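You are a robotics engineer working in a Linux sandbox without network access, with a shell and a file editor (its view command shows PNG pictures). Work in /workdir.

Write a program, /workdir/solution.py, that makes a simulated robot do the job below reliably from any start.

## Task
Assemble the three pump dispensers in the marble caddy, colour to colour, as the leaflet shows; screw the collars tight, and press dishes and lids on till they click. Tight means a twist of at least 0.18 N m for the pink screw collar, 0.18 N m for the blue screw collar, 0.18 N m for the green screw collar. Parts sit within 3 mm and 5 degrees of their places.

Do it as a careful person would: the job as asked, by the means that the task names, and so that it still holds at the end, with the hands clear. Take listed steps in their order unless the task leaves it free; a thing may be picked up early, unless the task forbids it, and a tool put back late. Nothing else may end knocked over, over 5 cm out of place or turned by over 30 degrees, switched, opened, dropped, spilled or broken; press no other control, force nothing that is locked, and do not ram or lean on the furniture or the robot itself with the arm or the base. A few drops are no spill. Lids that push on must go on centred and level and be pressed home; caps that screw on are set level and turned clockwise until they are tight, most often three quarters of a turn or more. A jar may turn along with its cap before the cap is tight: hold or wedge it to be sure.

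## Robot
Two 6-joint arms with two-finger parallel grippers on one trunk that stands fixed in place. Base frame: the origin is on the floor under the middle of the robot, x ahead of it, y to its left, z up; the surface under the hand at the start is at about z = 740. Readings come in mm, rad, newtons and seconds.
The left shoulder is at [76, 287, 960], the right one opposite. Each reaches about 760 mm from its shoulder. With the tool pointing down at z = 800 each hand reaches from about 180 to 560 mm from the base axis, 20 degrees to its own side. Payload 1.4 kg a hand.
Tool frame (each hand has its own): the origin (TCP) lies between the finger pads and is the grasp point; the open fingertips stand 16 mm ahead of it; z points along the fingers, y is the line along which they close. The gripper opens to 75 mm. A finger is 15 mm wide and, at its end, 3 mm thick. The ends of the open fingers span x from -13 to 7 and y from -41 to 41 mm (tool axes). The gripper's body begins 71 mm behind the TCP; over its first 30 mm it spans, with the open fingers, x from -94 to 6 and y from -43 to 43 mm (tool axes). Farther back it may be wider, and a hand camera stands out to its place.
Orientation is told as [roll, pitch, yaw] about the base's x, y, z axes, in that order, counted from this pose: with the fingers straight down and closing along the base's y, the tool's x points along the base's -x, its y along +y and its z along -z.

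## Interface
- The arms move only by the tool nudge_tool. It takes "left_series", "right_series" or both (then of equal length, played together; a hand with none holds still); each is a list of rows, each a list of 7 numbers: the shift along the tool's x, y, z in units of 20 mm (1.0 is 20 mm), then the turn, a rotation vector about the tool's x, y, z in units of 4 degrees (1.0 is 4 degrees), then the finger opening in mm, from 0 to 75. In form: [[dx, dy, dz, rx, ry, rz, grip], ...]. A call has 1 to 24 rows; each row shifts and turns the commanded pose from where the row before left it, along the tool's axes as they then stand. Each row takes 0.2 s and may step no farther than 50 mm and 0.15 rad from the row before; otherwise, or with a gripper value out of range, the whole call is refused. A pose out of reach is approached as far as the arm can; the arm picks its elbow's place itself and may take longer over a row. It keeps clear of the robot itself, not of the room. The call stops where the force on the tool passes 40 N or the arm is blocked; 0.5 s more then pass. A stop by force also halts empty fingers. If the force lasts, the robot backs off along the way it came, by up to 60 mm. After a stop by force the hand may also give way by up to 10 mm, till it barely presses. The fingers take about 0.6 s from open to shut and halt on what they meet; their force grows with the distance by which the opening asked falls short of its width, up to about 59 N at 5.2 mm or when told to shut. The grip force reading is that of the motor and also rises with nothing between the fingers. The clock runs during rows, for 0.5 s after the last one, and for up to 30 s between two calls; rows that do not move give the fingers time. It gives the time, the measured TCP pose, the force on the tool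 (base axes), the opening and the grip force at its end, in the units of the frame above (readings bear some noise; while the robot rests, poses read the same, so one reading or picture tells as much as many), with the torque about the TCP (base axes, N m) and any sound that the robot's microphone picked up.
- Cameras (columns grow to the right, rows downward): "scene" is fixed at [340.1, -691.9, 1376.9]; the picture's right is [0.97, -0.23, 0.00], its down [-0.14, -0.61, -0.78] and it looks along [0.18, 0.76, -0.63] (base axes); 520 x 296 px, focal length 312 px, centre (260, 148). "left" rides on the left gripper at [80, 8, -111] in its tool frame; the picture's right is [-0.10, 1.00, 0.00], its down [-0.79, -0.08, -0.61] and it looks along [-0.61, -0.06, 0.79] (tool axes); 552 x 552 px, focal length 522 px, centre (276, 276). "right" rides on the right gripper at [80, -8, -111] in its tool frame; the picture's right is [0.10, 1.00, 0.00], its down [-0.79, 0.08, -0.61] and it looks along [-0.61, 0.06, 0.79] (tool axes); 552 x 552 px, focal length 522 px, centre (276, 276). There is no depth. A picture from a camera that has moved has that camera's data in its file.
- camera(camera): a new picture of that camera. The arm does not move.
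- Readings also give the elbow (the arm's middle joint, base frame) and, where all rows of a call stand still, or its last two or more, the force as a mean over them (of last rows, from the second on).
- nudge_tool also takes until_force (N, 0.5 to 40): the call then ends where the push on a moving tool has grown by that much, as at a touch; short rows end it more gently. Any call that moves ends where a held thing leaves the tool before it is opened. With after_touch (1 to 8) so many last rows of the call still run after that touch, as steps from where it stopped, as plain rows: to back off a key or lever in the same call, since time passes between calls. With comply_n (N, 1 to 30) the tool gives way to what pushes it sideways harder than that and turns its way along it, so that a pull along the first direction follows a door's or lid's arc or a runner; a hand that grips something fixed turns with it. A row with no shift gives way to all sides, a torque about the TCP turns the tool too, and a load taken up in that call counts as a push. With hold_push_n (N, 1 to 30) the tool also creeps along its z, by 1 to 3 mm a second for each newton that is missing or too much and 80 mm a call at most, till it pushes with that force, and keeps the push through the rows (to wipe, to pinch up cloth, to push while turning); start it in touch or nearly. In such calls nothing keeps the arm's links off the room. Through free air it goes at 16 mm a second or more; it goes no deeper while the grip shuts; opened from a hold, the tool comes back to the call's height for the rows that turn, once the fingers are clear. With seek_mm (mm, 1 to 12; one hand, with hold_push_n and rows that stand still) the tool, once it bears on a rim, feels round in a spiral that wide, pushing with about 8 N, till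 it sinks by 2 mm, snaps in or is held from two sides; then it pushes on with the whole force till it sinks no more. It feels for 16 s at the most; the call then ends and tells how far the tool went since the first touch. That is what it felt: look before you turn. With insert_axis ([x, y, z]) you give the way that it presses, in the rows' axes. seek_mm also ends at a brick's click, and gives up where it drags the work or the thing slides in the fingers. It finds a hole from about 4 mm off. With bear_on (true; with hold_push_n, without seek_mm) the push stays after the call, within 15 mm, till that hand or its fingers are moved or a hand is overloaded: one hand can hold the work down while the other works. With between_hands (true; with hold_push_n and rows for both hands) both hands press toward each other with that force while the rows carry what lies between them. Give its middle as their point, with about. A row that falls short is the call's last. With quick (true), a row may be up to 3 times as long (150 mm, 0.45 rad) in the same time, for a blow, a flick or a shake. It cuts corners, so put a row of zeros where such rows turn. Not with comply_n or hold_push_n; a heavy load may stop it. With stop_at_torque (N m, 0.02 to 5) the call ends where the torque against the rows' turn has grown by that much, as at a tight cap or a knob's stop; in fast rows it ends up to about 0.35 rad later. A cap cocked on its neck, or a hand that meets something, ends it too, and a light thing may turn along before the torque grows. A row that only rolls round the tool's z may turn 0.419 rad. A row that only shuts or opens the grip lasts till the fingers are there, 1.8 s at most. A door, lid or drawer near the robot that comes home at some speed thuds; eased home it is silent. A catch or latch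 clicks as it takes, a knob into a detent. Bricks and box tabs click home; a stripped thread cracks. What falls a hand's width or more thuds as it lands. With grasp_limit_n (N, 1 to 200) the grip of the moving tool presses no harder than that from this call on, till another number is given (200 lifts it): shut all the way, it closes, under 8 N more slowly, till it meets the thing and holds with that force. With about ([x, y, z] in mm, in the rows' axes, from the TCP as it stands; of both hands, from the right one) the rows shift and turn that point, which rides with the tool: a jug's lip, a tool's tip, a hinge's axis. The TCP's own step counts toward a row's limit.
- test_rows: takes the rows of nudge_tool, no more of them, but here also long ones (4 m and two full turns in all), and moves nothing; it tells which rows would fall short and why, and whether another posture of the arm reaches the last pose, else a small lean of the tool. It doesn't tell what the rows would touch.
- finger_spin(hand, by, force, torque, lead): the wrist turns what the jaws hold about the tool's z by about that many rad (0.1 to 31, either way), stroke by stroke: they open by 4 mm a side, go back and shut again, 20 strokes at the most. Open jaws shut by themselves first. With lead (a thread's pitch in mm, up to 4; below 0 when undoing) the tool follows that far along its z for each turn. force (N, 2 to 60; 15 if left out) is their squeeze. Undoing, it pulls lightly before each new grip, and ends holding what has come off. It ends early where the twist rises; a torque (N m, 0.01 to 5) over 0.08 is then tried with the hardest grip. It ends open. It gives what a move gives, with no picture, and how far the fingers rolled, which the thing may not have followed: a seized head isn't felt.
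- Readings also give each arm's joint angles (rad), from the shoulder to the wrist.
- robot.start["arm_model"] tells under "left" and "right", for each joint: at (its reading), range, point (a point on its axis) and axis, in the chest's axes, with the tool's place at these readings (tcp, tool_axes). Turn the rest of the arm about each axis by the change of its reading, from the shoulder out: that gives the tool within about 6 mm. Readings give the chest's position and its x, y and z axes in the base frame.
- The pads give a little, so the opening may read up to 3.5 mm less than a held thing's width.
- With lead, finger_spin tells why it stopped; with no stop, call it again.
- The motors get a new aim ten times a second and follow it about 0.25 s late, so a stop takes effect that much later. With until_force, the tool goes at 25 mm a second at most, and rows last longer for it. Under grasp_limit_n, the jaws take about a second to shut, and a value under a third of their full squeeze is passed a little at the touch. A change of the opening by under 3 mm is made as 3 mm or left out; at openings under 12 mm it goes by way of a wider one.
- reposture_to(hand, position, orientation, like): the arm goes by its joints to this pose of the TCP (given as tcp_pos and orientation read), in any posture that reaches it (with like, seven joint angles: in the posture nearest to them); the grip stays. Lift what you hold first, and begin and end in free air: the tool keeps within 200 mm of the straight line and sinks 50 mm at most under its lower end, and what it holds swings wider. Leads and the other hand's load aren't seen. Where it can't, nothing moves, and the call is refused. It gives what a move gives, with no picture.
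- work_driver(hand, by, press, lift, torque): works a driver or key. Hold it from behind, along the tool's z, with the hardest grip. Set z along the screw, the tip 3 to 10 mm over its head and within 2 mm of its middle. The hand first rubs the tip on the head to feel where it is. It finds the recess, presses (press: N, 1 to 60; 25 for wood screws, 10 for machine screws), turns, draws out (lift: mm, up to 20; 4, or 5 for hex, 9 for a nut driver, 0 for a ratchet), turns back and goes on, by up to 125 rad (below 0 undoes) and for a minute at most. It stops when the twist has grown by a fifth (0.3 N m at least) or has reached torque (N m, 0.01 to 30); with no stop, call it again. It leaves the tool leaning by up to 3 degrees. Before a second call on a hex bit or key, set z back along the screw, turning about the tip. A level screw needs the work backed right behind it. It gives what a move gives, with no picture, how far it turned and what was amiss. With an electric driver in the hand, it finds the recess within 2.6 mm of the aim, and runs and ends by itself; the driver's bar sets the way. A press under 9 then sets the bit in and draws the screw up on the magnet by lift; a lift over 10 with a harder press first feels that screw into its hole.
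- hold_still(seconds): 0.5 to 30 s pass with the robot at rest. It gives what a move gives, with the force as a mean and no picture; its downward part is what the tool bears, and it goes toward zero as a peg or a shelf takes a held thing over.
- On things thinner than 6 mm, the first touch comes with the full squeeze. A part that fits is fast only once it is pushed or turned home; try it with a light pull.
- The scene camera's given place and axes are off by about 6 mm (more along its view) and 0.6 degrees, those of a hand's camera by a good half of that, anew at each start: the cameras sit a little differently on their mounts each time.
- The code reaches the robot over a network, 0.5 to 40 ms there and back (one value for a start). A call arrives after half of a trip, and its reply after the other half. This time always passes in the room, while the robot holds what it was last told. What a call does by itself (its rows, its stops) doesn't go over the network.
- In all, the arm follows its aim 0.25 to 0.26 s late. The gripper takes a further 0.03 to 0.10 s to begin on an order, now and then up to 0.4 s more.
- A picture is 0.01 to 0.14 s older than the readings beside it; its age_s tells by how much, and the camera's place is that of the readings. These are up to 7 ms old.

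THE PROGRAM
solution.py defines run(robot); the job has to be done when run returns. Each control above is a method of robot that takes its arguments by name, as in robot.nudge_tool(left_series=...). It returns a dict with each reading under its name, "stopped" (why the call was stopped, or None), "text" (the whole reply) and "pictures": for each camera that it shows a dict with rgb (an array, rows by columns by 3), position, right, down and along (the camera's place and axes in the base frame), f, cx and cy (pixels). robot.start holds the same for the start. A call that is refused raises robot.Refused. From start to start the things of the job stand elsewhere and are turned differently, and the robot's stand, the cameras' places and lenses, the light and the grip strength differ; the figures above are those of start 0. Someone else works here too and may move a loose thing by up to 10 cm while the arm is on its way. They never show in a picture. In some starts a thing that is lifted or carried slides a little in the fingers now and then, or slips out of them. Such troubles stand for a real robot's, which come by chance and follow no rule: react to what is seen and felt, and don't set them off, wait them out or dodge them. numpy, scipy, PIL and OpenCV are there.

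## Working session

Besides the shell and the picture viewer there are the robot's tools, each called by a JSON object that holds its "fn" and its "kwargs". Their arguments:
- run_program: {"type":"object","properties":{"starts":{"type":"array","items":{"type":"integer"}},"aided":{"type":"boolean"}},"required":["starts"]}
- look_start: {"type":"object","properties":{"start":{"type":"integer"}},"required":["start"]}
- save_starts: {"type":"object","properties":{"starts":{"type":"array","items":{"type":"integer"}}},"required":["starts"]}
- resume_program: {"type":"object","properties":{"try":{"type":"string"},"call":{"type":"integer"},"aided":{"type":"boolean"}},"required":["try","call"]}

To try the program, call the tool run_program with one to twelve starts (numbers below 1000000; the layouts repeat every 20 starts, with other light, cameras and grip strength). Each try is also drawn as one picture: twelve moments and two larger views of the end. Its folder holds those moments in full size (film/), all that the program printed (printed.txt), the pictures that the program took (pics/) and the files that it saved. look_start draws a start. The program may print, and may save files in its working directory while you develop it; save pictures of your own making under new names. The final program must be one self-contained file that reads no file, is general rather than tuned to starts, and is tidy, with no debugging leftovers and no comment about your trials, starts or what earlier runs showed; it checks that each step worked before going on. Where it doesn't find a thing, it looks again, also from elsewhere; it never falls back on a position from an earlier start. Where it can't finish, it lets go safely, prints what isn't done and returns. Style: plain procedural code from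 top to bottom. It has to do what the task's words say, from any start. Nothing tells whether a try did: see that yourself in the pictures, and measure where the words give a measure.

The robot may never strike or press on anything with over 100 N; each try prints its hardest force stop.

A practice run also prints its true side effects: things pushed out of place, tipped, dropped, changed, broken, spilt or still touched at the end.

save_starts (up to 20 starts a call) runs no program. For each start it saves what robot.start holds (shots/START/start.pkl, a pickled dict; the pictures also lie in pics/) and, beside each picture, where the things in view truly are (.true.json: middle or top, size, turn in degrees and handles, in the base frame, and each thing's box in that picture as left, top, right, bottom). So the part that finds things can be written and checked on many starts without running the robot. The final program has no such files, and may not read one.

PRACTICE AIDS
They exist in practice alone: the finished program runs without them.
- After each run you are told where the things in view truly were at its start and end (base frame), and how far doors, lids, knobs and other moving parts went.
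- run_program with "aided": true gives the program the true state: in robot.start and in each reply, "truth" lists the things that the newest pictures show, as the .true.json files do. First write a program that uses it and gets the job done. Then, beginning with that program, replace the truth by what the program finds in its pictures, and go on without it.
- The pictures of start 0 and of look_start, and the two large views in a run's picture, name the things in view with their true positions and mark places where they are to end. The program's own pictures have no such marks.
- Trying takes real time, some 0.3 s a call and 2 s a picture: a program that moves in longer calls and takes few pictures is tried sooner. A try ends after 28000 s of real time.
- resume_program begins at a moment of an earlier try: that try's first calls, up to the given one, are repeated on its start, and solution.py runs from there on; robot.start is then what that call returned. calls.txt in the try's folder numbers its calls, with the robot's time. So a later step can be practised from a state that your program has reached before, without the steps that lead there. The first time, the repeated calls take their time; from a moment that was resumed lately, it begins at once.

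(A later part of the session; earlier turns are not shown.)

View /tmp/a.png

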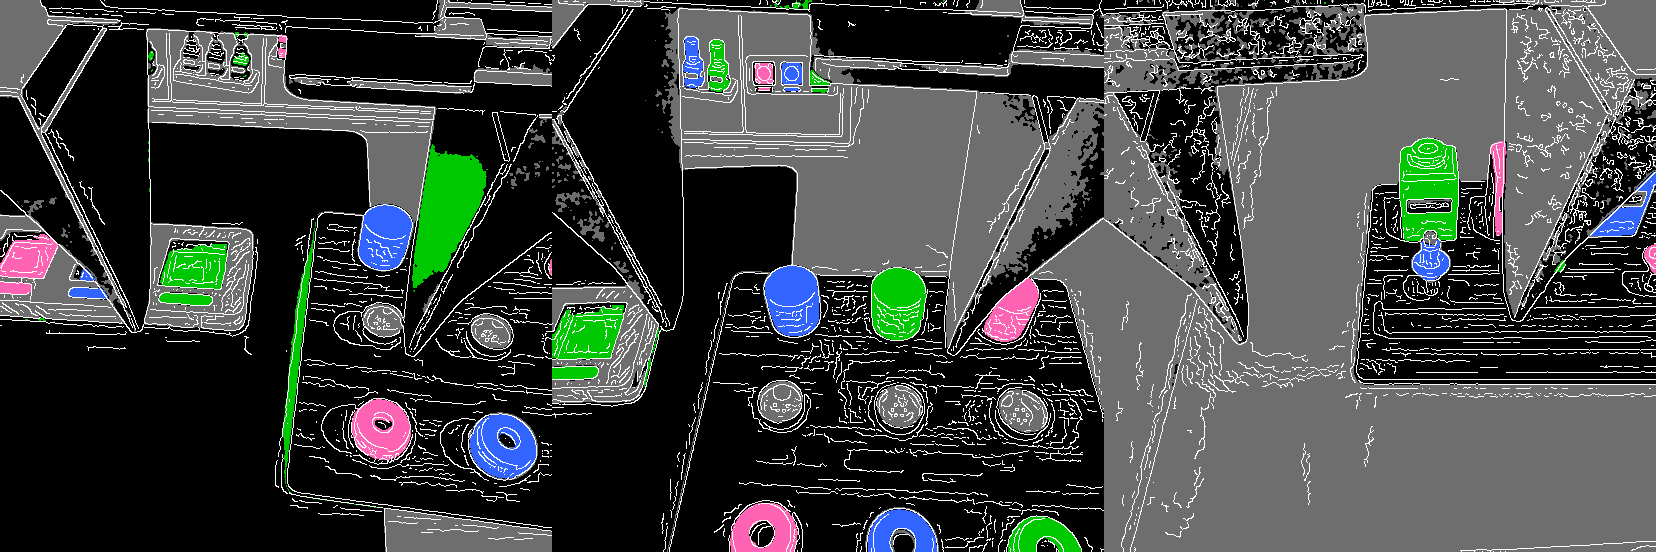

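```bash
cd /workdir; ls -la . dev runs
```

```text
.:
total 44
drwxr-xr-x  7 agent agent 4096 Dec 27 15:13 .
drwxr-xr-x 22 root  root  4096 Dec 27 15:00 ..
drwxr-xr-x  2 agent agent 4096 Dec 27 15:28 dev
drwxr-xr-x  2 agent agent 4096 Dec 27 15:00 pics
-rwxr-xr-x  1 agent agent   66 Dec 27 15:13 py
drwxr-xr-x  6 agent agent 4096 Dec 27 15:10 runs
drwxr-xr-x 22 agent agent 4096 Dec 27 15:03 shots
-rw-r--r--  1 agent agent 5153 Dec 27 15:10 solution.py
drwxr-xr-x  3 agent agent 4096 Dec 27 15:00 start0

dev:
total 76
drwxr-xr-x 2 agent agent  4096 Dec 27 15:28 .
drwxr-xr-x 7 agent agent  4096 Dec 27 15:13 ..
-rw-r--r-- 1 agent agent  3053 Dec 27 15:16 cal_caddy.py
-rw-r--r-- 1 agent agent  3164 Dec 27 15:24 cal_finger.py
-rw-r--r-- 1 agent agent  2348 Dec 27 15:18 cal_kin.py
-rw-r--r-- 1 agent agent  4590 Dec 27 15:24 cal_parts.py
-rw-r--r-- 1 agent agent  7977 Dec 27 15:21 geo.py
-rw-r--r-- 1 agent agent  1496 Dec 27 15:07 kin.py
-rw-r--r-- 1 agent agent  1843 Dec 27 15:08 lib0.py
-rw-r--r-- 1 agent agent   490 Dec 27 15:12 mont.py
-rw-r--r-- 1 agent agent 18521 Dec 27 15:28 p1.py
-rw-r--r-- 1 agent agent   487 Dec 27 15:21 show_parts.py
-rw-r--r-- 1 agent agent  1579 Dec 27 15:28 t_vis.py

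runs:
total 24
drwxr-xr-x 6 agent agent 4096 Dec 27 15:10 .
drwxr-xr-x 7 agent agent 4096 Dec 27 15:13 ..
drwxr-xr-x 3 agent agent 4096 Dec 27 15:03 002_start9
drwxr-xr-x 4 agent agent 4096 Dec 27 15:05 003_start0
drwxr-xr-x 4 agent agent 4096 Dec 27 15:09 004_start3
drwxr-xr-x 4 agent agent 4096 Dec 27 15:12 005_start6
```

```bash
cd /workdir; cat dev/p1.py; cat dev/kin.py
```

```text
"""Assemble three pump dispensers in the caddy: bottles, cores, collars, dishes, lids.

Each hand camera is calibrated on its own fingers and on the caddy.  Parts are then
found and followed by fitting their outlines to the pictures.  Lengths are in mm,
angles in rad, and poses are 4 x 4 matrices in the base frame unless named otherwise.
"""
from types import SimpleNamespace as Record

import cv2
import numpy as np
from scipy.spatial import ConvexHull
from scipy.spatial.transform import Rotation

UP = np.array([0.0, 0.0, 1.0])
DEG = np.pi / 180
TABLE_Z, BOARD_Z = 740.0, 748.0
COLOURS = ("pink", "blue", "green")
TINTS = {"pink": 1, "blue": 2, "green": 3, "steel": 4}
LAST_ROW = 405                      # the gripper's body hides the picture from here on
RANDOM = np.random.default_rng(0)


class Trouble(Exception):
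    """A step did not work out."""


# ---------------------------------------------------------------- geometry

def unit(v):
    return v / np.maximum(np.linalg.norm(v, axis=-1, keepdims=True), 1e-9)


def rot(vector):
    return cv2.Rodrigues(np.asarray(vector, float))[0]


def rotvec(matrix):
    return Rotation.from_matrix(matrix).as_rotvec()


def frame(place=(0, 0, 0), axes=np.eye(3)):
    pose = np.eye(4)
    pose[:3, :3], pose[:3, 3] = axes, place
    return pose


def upright(x, y, z, yaw=0.0):
    return frame((x, y, z), rot((0, 0, yaw)))


def inv(pose):
    return frame(-pose[:3, :3].T @ pose[:3, 3], pose[:3, :3].T)


def carry(pose, points):
    return np.asarray(points, float) @ pose[:3, :3].T + pose[:3, 3]


def bump(pose, step):
    """The pose shifted by step[:3] and turned about its own origin by step[3:]."""
    return frame(pose[:3, 3] + step[:3], rot(step[3:]) @ pose[:3, :3])


def gap(a, b):
    """The step that bumps b into a."""
    return np.r_[a[:3, 3] - b[:3, 3], rotvec(a[:3, :3] @ b[:3, :3].T)]


def raised(pose, height):
    return frame(height * UP) @ pose


def yaw_of(pose):
    return np.arctan2(-pose[0, 1], pose[1, 1])


def lean_of(pose):
    return np.arccos(np.clip(pose[2, 2], -1, 1))


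# ---------------------------------------------------------------- shapes
# A shape has edge samples (point, direction, the normals of its two faces, whether it
# shows only as an outline, whether it lies in a hole, length), convex solids that hide
# what is behind them, and points at which its colour shows.

def ring(half_x, half_y, radius, z, n=4, at=(0, 0)):
    """A rounded rectangle, or a circle if the radius fills it."""
    points = []
    for k, (sx, sy) in enumerate(((1, 1), (-1, 1), (-1, -1), (1, -1))):
        t = (k + np.arange(n + (half_x > radius)) / n) * np.pi / 2
        points.append(np.c_[at[0] + sx * (half_x - radius) + radius * np.cos(t),
                            at[1] + sy * (half_y - radius) + radius * np.sin(t), np.full(len(t), z)])
    return np.vstack(points)


def circle(radius, z, n=12):
    return ring(radius, radius, radius, z, n)


def square(half, z, at=(0, 0)):
    return np.array([(at[0] + sx * half, at[1] + sy * half, z) for sx, sy in ((1, 1), (-1, 1), (-1, -1), (1, -1))])


def segments(a, b, face1, face2, outline=False, sunk=False, step=2.0):
    length = np.linalg.norm(b - a, axis=1)
    count = np.maximum(np.round(length / step), 1).astype(int)
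    i = np.repeat(np.arange(len(a)), count)
    t = (np.arange(len(i)) - np.repeat(np.cumsum(count) - count, count) + 0.5) / count[i]
    ones = np.ones((len(a), 1))
    rest = np.c_[unit(b - a), face1 * ones, face2 * ones, outline * ones, sunk * ones, length / count]
    return np.c_[a[i] + t[:, None] * (b - a)[i], rest[i]]


def loop(points, face1, face2=None, **how):
    return segments(points, np.roll(points, -1, 0), face1, face1 if face2 is None else face2, **how)


def inward(points):
    return unit(np.cross(UP, np.roll(points, -1, 0) - points))


def stack(rings, kinds, step=2.0):
    """Edges of a body given by rings from the foot up; a ring is an (o)utline, a (c)rease or unseen (-)."""
    faces = [unit(np.cross(np.roll(a + b, -1, 0) - a - b, b - a + np.roll(b - a, -1, 0)))
             for a, b in zip(rings, rings[1:])]
    edges = [loop(points, below, above, outline=kind == "o", step=step)
             for points, below, above, kind in zip(rings, [-UP] + faces, faces + [UP], kinds) if kind != "-"]
    edges += [segments(a, b, np.roll(face, 1, 0), face, outline=True, step=step)
              for a, b, face in zip(rings, rings[1:], faces) if b[0, 2] - a[0, 2] > 2.5]
    return np.vstack(edges)


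def solid(*points):
    planes = ConvexHull(np.vstack(points)).equations
    return planes[np.unique(np.round(planes, 2), axis=0, return_index=True)[1]]


def lathe(profile, kinds, pieces, spots, extra=()):
    edges = stack([circle(r, z) for r, z in profile], kinds)
    solids = [solid(*[circle(*profile[k], 5) for k in piece]) for piece in pieces]
    return Record(edges=np.vstack([edges, *extra]), solids=solids, spots=np.vstack(spots), height=profile[-1][1],
                  radius=max(r for r, _ in profile), round=True)


def bottle_shape():
    body = [ring(23.0, 23.0, 4.4, 0), ring(24.1, 24.1, 5.5, 1.4), ring(24.1, 24.1, 5.5, 64.8), ring(19.5, 19.5, 1, 69.9)]
    bore, mouth = circle(7.8, 80.4), circle(9.1, 81.9)
    label = np.array([(24.1, -18.1, 34.6), (24.1, 18.1, 34.6), (24.1, 18.1, 48.9), (24.1, -18.1, 48.9)])
    turns = [rot(UP * k * np.pi / 2) for k in range(4)]
    shape = lathe([(14, 69.9), (14, 79.8), (12.5, 81.9)], "-oo", [(0, 1, 2)], [square(17, 68), square(8, 69)],
                  [stack(body, "oooo"), loop(bore, unit(inward(bore) + UP), sunk=True),
                   loop(mouth, UP, unit(inward(mouth) + UP), outline=True)]
                  + [loop(label @ turn.T, turn[:, 0]) for turn in turns])
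    shape.solids.append(solid(*body))
    shape.radius, shape.round = 31.0, False
    return shape


def caddy_shape():
    body = [ring(110, 42, 7.8, 0.6, 6), ring(110, 42, 7.8, 25, 6), ring(109, 41, 6.8, 26, 6)]
    edges = [stack(body, "ooo", step=3)]
    for x in WELLS:
        mouth, neck = square(25.9, 26, (x, WELL_Y)), square(24.3, 24.3, (x, WELL_Y))
        edges += [loop(ring(19.9, 4.95, 4, 26.1, at=(x, STRIPE_Y)), UP),
                  loop(mouth, UP, unit(inward(mouth) + UP), outline=True, step=3),
                  loop(neck, inward(neck), sunk=True, step=3)]
    spots = np.array([(x + dx, STRIPE_Y, 26) for x in WELLS for dx in (-12, 0, 12)], float)
    return Record(edges=np.vstack(edges), solids=[solid(*body)], spots=spots, height=26.0, radius=118.0, round=False)


def finger_shape(opening):
    """Both fingers in the tool frame, as the hand camera sees them."""
    rim = np.array([(6.19, 17.88, -37.24), (5.91, 7.55, -11.77), (5.86, 2.65, 15.73), (5.01, 0.16, 15.76),
                    (-5.3, 0.13, 15.57), (-17.78, 0.15, 1.85), (-32.49, 1.13, -14.47)])
    root = np.array([(6, 3, -70), (6, 30, -70), (-80, 4, -70), (-5.3, 2.6, 15.5)])
    edges, solids = [], []
    for side in (-1, 1):
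        points, back = (p * (1, side, 1) + (0, side * opening / 2, 0) for p in (rim, root))
        edges.append(segments(points[:-1], points[1:], -UP, -UP))
        solids += [solid(points[1:], [(6, side * (opening / 2 + 0.7), -12)]),
                   solid(points[[0, 1, 6]], back[:3], [(6, side * (opening / 2 + 0.7), -12)])]
    return Record(edges=np.vstack(edges), solids=solids, round=False)


WELLS, WELL_Y, WELL_FLOOR, STRIPE_Y = (-68.05, 0.0, 68.05), 4.0, 8.0, -32.1
SHAPES = {
    "caddy": caddy_shape(),
    "bottle": bottle_shape(),
    "core": lathe([(3, 0), (3, 49.8), (4.1, 49.8), (7.4, 52.9), (7.4, 62), (12.8, 62), (12.8, 63.8), (6.4, 63.8),
                   (6.4, 80.8), (3.95, 80.8), (3.95, 89), (3.05, 89.8)], "o-oo-oo-o-oo",
                  [(0, 1), (2, 3, 4), (5, 6), (7, 8), (9, 10, 11)], [circle(8, 63, 1), circle(2, 71, 1)]),
    "collar": lathe([(18.75, 0.2), (18.75, 13.3), (16.55, 13.3), (16.55, 18), (15.55, 19.85)], "oo-oo",
                    [(0, 1), (2, 3, 4)], [circle(12, 18, 2)], [loop(circle(6.95, 19.85), UP)]),
    "dish": lathe([(7.05, 0.1), (7.05, 8.9), (14.8, 8.9), (14.8, 18)], "o-oo", [(0, 1), (2, 3)], [circle(7, 18, 2)],
                  [loop(circle(14.05, 18), UP, inward(circle(14.05, 18)), outline=True)]),
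    "lid": lathe([(19.05, 0.2), (19.05, 36), (18, 38.05)], "ooo", [(0, 1, 2)], [circle(12, 36, 1), circle(12, 12, 1)]),
}


# ---------------------------------------------------------------- vision

def make_view(picture, pose):
    """A picture with its camera's pose, its colour classes and its distance to edges in 8 directions."""
    rgb = picture["rgb"].astype(np.float32)
    smooth = cv2.GaussianBlur(rgb, (0, 0), 1.1)
    r, g, b = np.moveaxis(smooth + 6, 2, 0)
    tint = np.zeros(r.shape, np.uint8)
    tint[(smooth.max(2) - smooth.min(2) < 0.2 * smooth.max(2))] = TINTS["steel"]
    tint[(g < 0.83 * r) & (b > 1.02 * g)] = TINTS["pink"]
    tint[(r < 0.7 * b) & (g < 0.92 * b)] = TINTS["blue"]
    tint[np.maximum(r, b) < 0.8 * g] = TINTS["green"]
    dx, dy = (cv2.Sobel(np.sqrt(smooth + 10), -1, *axis) for axis in ((1, 0), (0, 1)))
    xx, xy, yy = (dx * dx).sum(2), (dx * dy).sum(2), (dy * dy).sum(2)
    angle, strength = 0.5 * np.arctan2(2 * xy, xx - yy), 100 * np.sqrt(xx + yy)
    edge = cv2.Canny((strength * np.cos(angle)).astype(np.int16), (strength * np.sin(angle)).astype(np.int16),
                     60, 110, L2gradient=True) > 0
    near = np.stack([cv2.distanceTransform((~edge | (np.cos(2 * angle - k * np.pi / 4) < 0.7)).astype(np.uint8),
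                                           cv2.DIST_L2, 3) for k in range(8)])
    return Record(image=cv2.GaussianBlur(rgb, (0, 0), 0.7), tint=tint, near=np.minimum(near, 99), pose=pose,
                  f=picture["f"], centre=np.array([picture["cx"], picture["cy"]]) - 0.5, screens=[])


def pixels(view, points):
    seen = (points - view.pose[:3, 3]) @ view.pose[:3, :3]
    return seen[..., :2] / np.maximum(seen[..., 2:], 1) * view.f + view.centre


def in_picture(view, at):
    return (at > 4).all(-1) & (at < (view.tint.shape[1] - 5, LAST_ROW)).all(-1)


def lookup(table, at, *layer):
    at = np.clip(np.round(at).astype(int), 0, np.array(table.shape[:-3:-1]) - 1)
    return table[(*layer, at[..., 1], at[..., 0])]


def hidden(planes, points, eye, margin):
    """Whether a convex solid, grown by the margin, lies between each point and the eye."""
    a = points @ planes[:, :3].T + planes[:, 3] - margin
    b = planes[:, :3] @ eye + planes[:, 3] - margin
    t = a / np.where(np.abs(a - b) < 1e-9, 1e-9, a - b)
    return np.maximum(np.where(a > b, t, 0).max(1), 0) < np.minimum(np.where(a < b, t, 1).min(1), 1)


def screened(view, points, screens):
    """Whether any of the screens (shape, pose, margin) hides each point."""
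    covered = np.zeros(len(points), bool)
    for shape, pose, margin in list(view.screens) + list(screens):
        back = inv(pose)
        for planes in shape.solids:
            covered |= hidden(planes, carry(back, points), carry(back, view.pose[:3, 3]), margin)
    return covered


def outline(view, shape, pose, screens=()):
    """The edge samples that the camera can see: base points, pixels, picture normals and weights."""
    edges, eye = shape.edges, carry(inv(pose), view.pose[:3, 3])
    ray = unit(eye - edges[:, :3])
    face1, face2 = (edges[:, 6:9] * ray).sum(1), (edges[:, 9:12] * ray).sum(1)
    shown = np.where(edges[:, 12] > 0, face1 * face2 < 0, np.maximum(face1, face2) > 0.1)
    shown &= in_picture(view, pixels(view, carry(pose, edges[:, :3])))
    edges, ray = edges[shown], ray[shown]
    start = edges[:, :3] + ray * np.where(edges[:, 13:14] > 0, 1.8 / np.clip(ray[:, 2:], 0.25, 1), 0.3)
    shown = ~screened(view, carry(pose, edges[:, :3]), screens)
    for planes in shape.solids:
        shown &= ~hidden(planes, start, eye, -0.1)
    edges = edges[shown]
    points = carry(pose, edges[:, :3])
    at = pixels(view, points)
    along = pixels(view, points + 0.1 * edges[:, 3:6] @ pose[:3, :3].T) - at
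    weight = np.minimum(10 * np.linalg.norm(along, axis=1) * edges[:, 14], 6) / 6
    return points, at, unit(along)[:, ::-1] * (-1, 1), weight


def direction_bins(normals):
    return np.round(np.arctan2(normals[:, 1], normals[:, 0]) * 8 / np.pi).astype(int) % 8


def nearest_edges(view, at, normals, reach):
    """For each sample, how far along its normal the likeliest edge lies, and that edge's strength."""
    steps = np.arange(-reach - 1, reach + 1.01, 0.5)
    line = at[:, None] + steps[None, :, None] * normals[:, None]
    across = (normals[:, ::-1] * (1, -1))[:, None]
    shade = sum(cv2.remap(view.image, (line + k * across).astype(np.float32), None, cv2.INTER_LINEAR,
                          borderMode=cv2.BORDER_REPLICATE) for k in (-1.5, 0, 1.5)) / 3
    slope, steps = np.linalg.norm(shade[:, 2:] - shade[:, :-2], axis=2), steps[2:-2]
    before, middle, after = slope[:, :-2], slope[:, 1:-1], slope[:, 2:]
    merit = np.where((middle > before) & (middle >= after), np.sqrt(middle) * np.exp(-(steps / reach) ** 2), 0)
    best = np.arange(len(at)), merit.argmax(1)
    fine = 0.25 * (before - after)[best] / np.minimum((before - 2 * middle + after)[best], -1e-6)
    found = merit[best] > 0
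    return (steps[best[1]] + fine) * found, middle[best] * found


def refine(view, shape, pose, prior, spread, screens=(), reaches=(5, 3, 2, 2)):
    """Least-squares fit of a shape's pose to the picture's edges; spread is the prior's doubt per axis."""
    stiffness = np.diag(np.asarray(spread, float) ** -2)
    for reach in reaches:
        points, at, normals, weight = outline(view, shape, pose, screens)
        if weight.sum() < 12:
            return Record(pose=pose, quality=0.0, support=0.0, doubt=np.diag(np.square(spread)))
        offset, strength = nearest_edges(view, at, normals, reach)
        seen = carry(inv(view.pose), points)
        pull = view.f * np.c_[normals, -(normals * seen[:, :2]).sum(1) / seen[:, 2]] / seen[:, 2:] @ view.pose[:3, :3].T
        slopes = np.c_[pull, np.cross(points - pose[:3, 3], pull)]
        step, strayed = np.zeros(6), gap(pose, prior)
        for scale in reach * np.array([0.8, 0.6, 0.4, 0.3, 0.25]):
            trust = weight * strength ** 2 / (strength ** 2 + 64) / (1 + ((offset - slopes @ step) / scale) ** 2) ** 2
            weighted = slopes.T * trust * (2 / reach) ** 2
            step = np.linalg.solve(weighted @ slopes + stiffness, weighted @ offset - stiffness @ strayed)
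        pose = bump(pose, step)
    agree = weight * (np.abs(offset - slopes @ step) < 1.0) * (strength > 3)
    every, agreed = ((pull.T * w) @ pull + np.eye(3) for w in (weight, agree))
    weakest = np.linalg.eigvals(np.linalg.solve(every, agreed)).real.min()
    return Record(pose=pose, quality=0.5 * (weakest + agree.sum() / weight.sum()), support=agree.sum(),
                  doubt=np.linalg.inv(weighted @ slopes + stiffness))


def coarse(view, shape, prior, spread, screens):
    """Home in on the pose by drawing many near the prior and keeping those that lie best on edges."""
    points, at, normals, weight = outline(view, shape, prior, screens)
    if len(points) < 12:
        return prior
    some = RANDOM.choice(len(points), 120, p=weight / weight.sum())
    arms, bins = points[some] - prior[:3, 3], direction_bins(normals[some])
    spread = np.asarray(spread, float)
    steps = RANDOM.normal(size=(600, 6)) * spread
    for blur in (8, 6, 4, 3, 2.5, 2, 2):
        moved = prior[:3, 3] + steps[:, None, :3] + arms @ Rotation.from_rotvec(steps[:, 3:]).as_matrix().swapaxes(1, 2)
        distance = lookup(view.near, pixels(view, moved), bins)
        merit = (1 / (1 + (distance / blur) ** 2)).mean(1) - 0.002 * ((steps / spread) ** 2).sum(1)
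        best = steps[np.argsort(-merit)[:20]]
        scatter = (best - best.mean(0))[RANDOM.integers(20, size=(2, 280))]
        steps = np.vstack([best, best[RANDOM.integers(10, size=280)] + 0.5 * (scatter[0] - scatter[1])
                           + RANDOM.normal(size=(280, 6)) * spread * 0.015 * blur])
    return bump(prior, best[0])


def locate(view, shape, prior, spread, screens=(), tries=3):
    """The best fit of a shape near the prior pose."""
    fits = [refine(view, shape, prior, prior, spread, screens)]
    for _ in range(tries):
        if max(fit.quality for fit in fits) > 0.9:
            break
        fits.append(refine(view, shape, coarse(view, shape, prior, spread, screens), prior, spread, screens))
    return max(fits, key=lambda fit: fit.quality * fit.support ** 0.2)


def has_tint(view, at, colour):
    tint = lookup(view.tint, at)
    return tint == TINTS[colour] if colour else (tint > 0) & (tint < TINTS["steel"])


def tint_share(view, shape, pose, colour, screens=()):
    """The share of the shape's unhidden colour spots that show this colour (None: any of the three)."""
    points = carry(pose, shape.spots)
    at = pixels(view, points)
    shown = in_picture(view, at) & ~screened(view, points, screens)
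    return has_tint(view, at[shown], colour).mean() if shown.any() else 0.0


def scan(view, shape, colour, middle, reach, yaws=(0.0,), count=4):
    """The likeliest upright poses of a shape on the level of middle, within reach of it."""
    offsets = np.stack(np.meshgrid(np.arange(-21, 22, 3.0), np.arange(-21, 22, 3.0), [0.0]), -1).reshape(-1, 3)
    tiles = np.arange(-np.ceil(reach / 45 - 0.5), np.ceil(reach / 45 + 0.5)) * 45
    found = []
    for dx in tiles:
        for dy in tiles:
            for yaw in yaws:
                pose = upright(middle[0] + dx, middle[1] + dy, middle[2], yaw)
                at = pixels(view, carry(pose, shape.spots) + offsets[:, None])
                share = (has_tint(view, at, colour) & in_picture(view, at)).mean(1)
                if share.max() < 0.45:
                    continue
                points, _, normals, weight = outline(view, shape, pose)
                if weight.sum() < 12:
                    continue
                shifts, share = offsets[share >= 0.45], share[share >= 0.45]
                distance = lookup(view.near, pixels(view, points + shifts[:, None]), direction_bins(normals))
                merit = 1 / (1 + (distance / 4) ** 2) @ weight / (weight.sum() + 10) + 0.3 * share
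                found.append((merit.max(), frame(shifts[merit.argmax()]) @ pose))
    poses = []
    for _, pose in sorted(found, key=lambda item: -item[0]):
        if len(poses) < count and all(np.linalg.norm(gap(pose, other)[:3]) > 10 for other in poses):
            poses.append(pose)
    return poses

import numpy as np, pickle
from scipy.spatial.transform import Rotation as Rot
R0 = np.diag([-1.0, 1.0, -1.0])
def rpy(r,p,y): return Rot.from_euler('xyz',[r,p,y],degrees=True).as_matrix()@R0
def rot(v): return Rot.from_rotvec(v).as_matrix()
J=[0,1,3,4,5,6]
class Arm:
    def __init__(s,start,h):
        m=start['arm_model'][h]; c=np.array(start['chest position'])
        s.at=np.array(m['at'])[J]; s.rng=np.array(m['range'])[J]; s.pt=np.array(m['point'])[J]+c
        s.ax=np.array(m['axis'])[J]; s.ax/=np.linalg.norm(s.ax,axis=1)[:,None]
        s.tcp=np.array(m['tcp'])+c; u,_,v=np.linalg.svd(np.array(m['tool_axes']).T); s.R=u@v
    def fk(s,q,jac=False):
        R=np.eye(3);t=np.zeros(3);A=[];P=[]
        for i in range(6):
            A.append(R@s.ax[i]);P.append(R@s.pt[i]+t)
            Ri=rot(s.ax[i]*(q[i]-s.at[i]))
            t=t+R@(s.pt[i]-Ri@s.pt[i]);R=R@Ri
        p=R@s.tcp+t
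        if jac:
            A=np.array(A);P=np.array(P)
            return p,R@s.R,np.vstack([np.cross(A,p-P).T,A.T]),P
        return p,R@s.R
    def ik(s,p,R,q=None):
        q=s.at.copy() if q is None else q.copy()
        for it in range(60):
            pp,RR,Jm,_=s.fk(q,True)
            e=np.r_[p-pp,200*Rot.from_matrix(R@RR.T).as_rotvec()]
            if np.linalg.norm(e)<0.01: return q,True
            Jm[3:]*=200
            d=np.linalg.solve(Jm.T@Jm+25*np.eye(6),Jm.T@e)
            d*=min(1,0.3/np.abs(d).max())
            q=np.clip(q+d,s.rng[:,0],s.rng[:,1])
        return q,False
```

```bash
cd /workdir; cat dev/lib0.py; cat dev/cal_kin.py; cat dev/t_vis.py; cat dev/mont.py; cat solution.py; cat py
```

```text
import numpy as np, pickle, time
from scipy.spatial.transform import Rotation as Rot
R0 = np.diag([-1.0, 1.0, -1.0])
def rpy(r,p,y): return Rot.from_euler('xyz',[r,p,y],degrees=True).as_matrix()@R0
def pose(rep,h):
    return np.array(rep[h+'_tcp_pos'],float), Rot.from_euler('xyz',rep[h+'_orientation']).as_matrix()@R0
def rows_to(p0,R0_,p1,R1,grip,step=30.,astep=0.12,n=None):
    rv=Rot.from_matrix(R0_.T@R1).as_rotvec()
    if n is None: n=max(1,int(np.ceil(max(np.linalg.norm(p1-p0)/step,np.linalg.norm(rv)/astep))))
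    rows=[];R=R0_
    for i in range(n):
        d=R.T@(p1-p0)/n
        rows.append([*(d/20).tolist(),*(np.degrees(rv/n)/4).tolist(),float(grip)])
        R=R@Rot.from_rotvec(rv/n).as_matrix()
    return rows
LOG=[]
class G: pass
def setup(robot):
    G.robot=robot; G.rep=robot.start; G.grip={'left':75,'right':75}; LOG.append(('start',robot.start,None))
def save(): pickle.dump(LOG,open('log.pkl','wb'))
def extra(rep): return [l for l in rep['text'].split('\n') if not l.startswith(('left_','right_','chest','clock')) and 'joints allow' not in l]
def go(h,p,R,grip=None,quiet=False,**kw):
    if grip is not None: G.grip[h]=grip
    p=np.array(p,float)
    p0,Ra=pose(G.rep,h)
    G.rep=G.robot.nudge_tool(**{h+'_series':rows_to(p0,Ra,p,R,G.grip[h])},**kw)
    p1,Rb=pose(G.rep,h)
    if not quiet or extra(G.rep): print('go',h,np.round(p),'err',np.round(p1-p,1),np.round(np.degrees(Rot.from_matrix(Rb@R.T).as_rotvec()),2),G.rep[h+'_wrist_force'],extra(G.rep))
def step(h,d,w=(0,0,0),n=1,**kw):
    p0,Ra=pose(G.rep,h)
    G.rep=G.robot.nudge_tool(**{h+'_series':rows_to(p0,Ra,p0+np.array(d,float),Rot.from_rotvec(np.radians(w)).as_matrix()@Ra,G.grip[h],n=n)},**kw)
def cam(h,tag=''):
    r=G.robot.camera(camera=h); LOG.append((tag,G.rep,dict(r['pictures'][h],hand=h,truth=r.get('truth')))); return r['pictures'][h]
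from geo import *; import kin, pickle
from scipy.optimize import least_squares
np.set_printoptions(precision=2,suppress=True,linewidth=170)
L=pickle.load(open('/workdir/runs/005_start6/log.pkl','rb')); C=pickle.load(open('/tmp/camposes.pkl','rb'))
D={}
for h in ['left','right']:
    A=kin.Arm(L[0][1],h); D[h]=[]
    for i,T,good in C:
        if L[i][2]['hand']!=h or good<0.8 or i==1: continue
        r=L[i][1]; q=np.array(r[h+'_joint angles'])[kin.J]; qp=np.array(L[i-1][1][h+'_joint angles'])[kin.J]
        Tr=view(L[i][2]).T; p,R,Jm,P=A.fk(q,True); Tt=frame(r[h+'_tcp_pos'],Rot.from_euler('xyz',r[h+'_orientation']).as_matrix()@kin.R0)
        ax=Jm[3:].T
        # gravity torque with rough masses
        masses=[(1.4,(P[1]+P[2])/2,1),(1.0,(P[2]+P[3])/2,2),(0.45,P[4],3),(0.35,P[5],4),(0.6,p+R@[-44,0,-100],5)]
        tau=np.array([sum(np.cross(c-P[j],[0,0,-9.81*m])@ax[j] for m,c,l in masses if l>=j)/1000 for j in range(6)])
        D[h].append(NS(q=q,mv=np.sign(q-qp),Tr=Tr,Tt=Tt,T=T,tau=tau,A=A,Jm=Jm))
    M=np.array([diff(inv(d.Tt)@d.Tr,inv(D[h][0].Tt)@D[h][0].Tr) for d in D[h]]); print('mount scatter',M.std(0)*[1,1,1,57,57,57])
    print(inv(D[h][0].Tt)@D[h][0].Tr)

def skew(v): return np.array([[0,-v[2],v[1]],[v[2],0,-v[0]],[-v[1],v[0],0]])
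def rigid(p,c,R=np.eye(3)): return np.block([[R,-skew(p-c)@R],[0*R,R]])
for use in [(0,0,0),(1,0,0),(1,1,0),(1,1,1),(0,1,0)]:
  print('=====',use)
  for h in D:
    X=[];Y=[]
    for d in D[h]:
        p=d.Tt[:3,3]; y=diff(d.T@inv(d.Tr)@d.Tt,d.Tt)
        X.append(np.c_[d.Jm,rigid(p,d.Tr[:3,3],d.Tt[:3,:3]),use[0]*d.Jm*d.tau,use[1]*d.Jm*d.mv,rigid(p,np.array([535,24,740]))]);Y.append(y)
    X=np.array(X);Y=np.array(Y); sig=np.r_[[.03]*6,[2.5]*3,[.006]*3,[.01]*6,[.005]*6,[.4,.4,.1,.0001,.0001,.006] if not use[2] else [2,2,2,.005,.005,.005]]
    w=np.tile(1/np.array([.5,.5,.5,.002,.002,.002]),(len(Y),1)); w0=w.copy()
    for it in range(10):
        Xw=(X*w[:,:,None]).reshape(-1,30); x=np.linalg.solve(Xw.T@Xw+np.diag(sig**-2.),Xw.T@(Y*w).ravel()); R=Y-X@x
        w=w0/np.sqrt(1+((R*w0)**2).mean(1,keepdims=True)/2)
    print(h,'med',1.48*np.median(np.abs(R),0)*[1,1,1,57,57,57],'rms',R.std(0)*[1,1,1,57,57,57],'\n off',np.degrees(x[:6]),'mount',x[6:9],np.degrees(x[9:12]),'\n comp deg/Nm',np.degrees(x[12:18]),'lash',np.degrees(x[18:24]),'base',x[24:27],np.degrees(x[27:30]))
from p1 import *; import pickle,json,time
from mont import mont
def draw(v,rgb,items,scale=1):
    im=cv2.resize(rgb,None,fx=scale,fy=scale,interpolation=cv2.INTER_CUBIC)
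    for u,col in items:
        for p in u: cv2.circle(im,tuple(np.round(((p+0.5)*scale-0.5)*8).astype(int)),6,col,-1,cv2.LINE_AA,3)
    return im
def pp(p): return frame(p['position'],Rotation.from_matrix(np.c_[p['right'],p['down'],p['along']]).as_matrix())
if __name__=='__main__':
    ims=[]
    for i,h in [(0,'right'),(9,'right'),(3,'left')]:
        p=pickle.load(open(f'/workdir/shots/{i}/start.pkl','rb'))['pictures'][h]; t=time.time(); v=make_view(p,pp(p)); print(time.time()-t)
        im=np.array([[0,0,0],[255,100,180],[50,100,255],[0,200,0],[110,110,110]],np.uint8)[v.tint]; im[v.near.min(0)==0]=255; ims.append(im)
    mont(ims)
    L=pickle.load(open('/workdir/runs/005_start6/log.pkl','rb')); C=pickle.load(open('/tmp/camposes.pkl','rb')); t=time.time(); out=[]
    for i,T,g in C[1::2]:
        p=L[i][2]; h=p['hand']; v=make_view(p,pp(p)); r=L[i][1]
        tool=frame(r[h+'_tcp_pos'],Rotation.from_euler('xyz',r[h+'_orientation']).as_matrix()@np.diag([-1,1,-1]))
        f=locate(v,finger_shape(75),tool,(4,4,4,.005,.005,.005),tries=6); v.screens=[(finger_shape(75),f.pose,1.0)]
        c=locate(v,SHAPES['caddy'],upright(535,24,740,-92*DEG),(10,10,8,.03,.03,.03),tries=4)
        d=gap(upright(535,24,740,-92*DEG)@inv(c.pose)@v.pose,T)
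        out.append(f'{f.quality:.2f}/{c.quality:.2f}({g:.2f}) {np.linalg.norm(d[:3]):.1f}')
    print(' | '.join(out)); print((time.time()-t)/len(out))
from PIL import Image
import numpy as np
def mont(ims,cols=3,out='/tmp/a.png',rot=True,size=None):
    ims=[Image.fromarray(np.ascontiguousarray(i[::-1,::-1] if rot else i)) for i in ims]
    if size: ims=[i.resize((size,int(size*i.size[1]/i.size[0])),Image.LANCZOS) for i in ims]
    w=max(i.size[0] for i in ims);h=max(i.size[1] for i in ims)
    W=Image.new('RGB',(w*cols,h*((len(ims)+cols-1)//cols)))
    for j,im in enumerate(ims): W.paste(im,(w*(j%cols),h*(j//cols)))
    W.save(out)
import numpy as np, pickle, time
from scipy.spatial.transform import Rotation as Rot
R0 = np.diag([-1.0, 1.0, -1.0])
def rpy(r,p,y): return Rot.from_euler('xyz',[r,p,y],degrees=True).as_matrix()@R0
def pose(rep,h):
    return np.array(rep[h+'_tcp_pos'],float), Rot.from_euler('xyz',rep[h+'_orientation']).as_matrix()@R0
def rows_to(p0,R0_,p1,R1,grip,step=30.,astep=0.12,n=None):
    rv=Rot.from_matrix(R0_.T@R1).as_rotvec()
    if n is None: n=max(1,int(np.ceil(max(np.linalg.norm(p1-p0)/step,np.linalg.norm(rv)/astep))))
    rows=[];R=R0_
    for i in range(n):
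        d=R.T@(p1-p0)/n
        rows.append([*(d/20).tolist(),*(np.degrees(rv/n)/4).tolist(),float(grip)])
        R=R@Rot.from_rotvec(rv/n).as_matrix()
    return rows
LOG=[]
class G: pass
def setup(robot):
    G.robot=robot; G.rep=robot.start; G.grip={'left':75,'right':75}; LOG.append(('start',robot.start,None))
def save(): pickle.dump(LOG,open('log.pkl','wb'))
def extra(rep): return [l for l in rep['text'].split('\n') if not l.startswith(('left_','right_','chest','clock')) and 'joints allow' not in l]
def go(h,p,R,grip=None,quiet=False,**kw):
    if grip is not None: G.grip[h]=grip
    p=np.array(p,float)
    p0,Ra=pose(G.rep,h)
    G.rep=G.robot.nudge_tool(**{h+'_series':rows_to(p0,Ra,p,R,G.grip[h])},**kw)
    p1,Rb=pose(G.rep,h)
    if not quiet or extra(G.rep): print('go',h,np.round(p),'err',np.round(p1-p,1),np.round(np.degrees(Rot.from_matrix(Rb@R.T).as_rotvec()),2),G.rep[h+'_wrist_force'],extra(G.rep))
def step(h,d,w=(0,0,0),n=1,**kw):
    p0,Ra=pose(G.rep,h)
    G.rep=G.robot.nudge_tool(**{h+'_series':rows_to(p0,Ra,p0+np.array(d,float),Rot.from_rotvec(np.radians(w)).as_matrix()@Ra,G.grip[h],n=n)},**kw)
def cam(h,tag=''):
    r=G.robot.camera(camera=h); LOG.append((tag,G.rep,dict(r['pictures'][h],hand=h,truth=r.get('truth')))); return r['pictures'][h]
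def rot(v): return Rot.from_rotvec(v).as_matrix()
J=[0,1,3,4,5,6]
class Arm:
    def __init__(s,start,h):
        m=start['arm_model'][h]; c=np.array(start['chest position'])
        s.at=np.array(m['at'])[J]; s.rng=np.array(m['range'])[J]; s.pt=np.array(m['point'])[J]+c
        s.ax=np.array(m['axis'])[J]; s.ax/=np.linalg.norm(s.ax,axis=1)[:,None]
        s.tcp=np.array(m['tcp'])+c; u,_,v=np.linalg.svd(np.array(m['tool_axes']).T); s.R=u@v
    def fk(s,q,jac=False):
        R=np.eye(3);t=np.zeros(3);A=[];P=[]
        for i in range(6):
            A.append(R@s.ax[i]);P.append(R@s.pt[i]+t)
            Ri=rot(s.ax[i]*(q[i]-s.at[i]))
            t=t+R@(s.pt[i]-Ri@s.pt[i]);R=R@Ri
        p=R@s.tcp+t
        if jac:
            A=np.array(A);P=np.array(P)
            return p,R@s.R,np.vstack([np.cross(A,p-P).T,A.T]),P
        return p,R@s.R
    def ik(s,p,R,q=None):
        q=s.at.copy() if q is None else q.copy()
        for it in range(60):
            pp,RR,Jm,_=s.fk(q,True)
            e=np.r_[p-pp,200*Rot.from_matrix(R@RR.T).as_rotvec()]
            if np.linalg.norm(e)<0.01: return q,True
            Jm[3:]*=200
            d=np.linalg.solve(Jm.T@Jm+25*np.eye(6),Jm.T@e)
            d*=min(1,0.3/np.abs(d).max())
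            q=np.clip(q+d,s.rng[:,0],s.rng[:,1])
        return q,False
def run(robot):
    setup(robot)
    rng=np.random.default_rng(1)
    A={h:Arm(robot.start,h) for h in ['left','right']}
    def feasible(h,p,R):
        p0,Ra=pose(G.rep,h); q=np.array(G.rep[h+'_joint angles'])[J]
        rv=Rot.from_matrix(R@Ra.T).as_rotvec()
        for t in np.linspace(0.1,1,10):
            q,ok=A[h].ik(p0+t*(p-p0),rot(rv*t)@Ra,q)
            if not ok or q[2]<0.55 or q[3]>1.45: return False
        return True
    park={'left':[280,380,980],'right':[280,-380,980]}
    for h,o,s in [('left','right',-1),('right','left',1)]:
        go(o,park[o],rpy(0,0,0))
        go(h,[400,-s*60,920],rpy(0,-15,s*20))
        n=0
        while n<40:
            tilt=rng.uniform(0,45); yaw=s*rng.uniform(-25,85); R=rpy(rng.uniform(-8,8),-tilt,yaw)
            tgt=np.array([483,40+rng.uniform(-60,60),760])
            view=R@np.array([-0.42,0,0.907]); campos=tgt-view*rng.uniform(170,300)
            p=campos-R@np.array([80,0,-111])
            if p[2]<800 or not feasible(h,p,R): continue
            go(h,p,R,quiet=True); cam(h,'caddy'); n+=1
        go(h,[400,-s*60,920],rpy(0,-15,s*20))
    h='right'
    for p,tilt,yaw in [([380,-250,900],0,0),([365,-252,800],10,0),([350,-252,790],40,0),([443,-252,800],10,0),([420,-252,790],40,0),([521,-252,820],20,0),([490,-252,815],40,0),([400,-250,900],20,0)]:
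        go(h,p,rpy(0,-tilt,yaw),quiet=True); cam(h,'rb')
    go(h,park[h],rpy(0,0,0))
    h='left'
    for p,tilt,yaw in [([380,368,950],0,0),([387,368,870],5,0),([340,368,840],35,0),([320,368,810],45,0),([340,368,900],25,0),([497,368,875],15,0),([470,368,900],40,0),([400,300,920],20,0),([470,215,880],20,60),([460,215,830],40,70),([370,220,820],45,80),([370,220,920],20,30)]:
        if not feasible(h,np.array(p),rpy(0,-tilt,yaw)): print('skip',p); continue
        go(h,p,rpy(0,-tilt,yaw),quiet=True); cam(h,'lb')
    for g in [60,45,30,15,0]:
        go(h,[370,220,920],rpy(0,-20,30),grip=g,quiet=True); cam(h,'grip'); print(g,G.rep[h+'_opening'],G.rep[h+'_grip_force'])
    save()
#!/bin/bash
PYTHONPATH=/workdir/dev:$PYTHONPATH exec python3 "$@"
```

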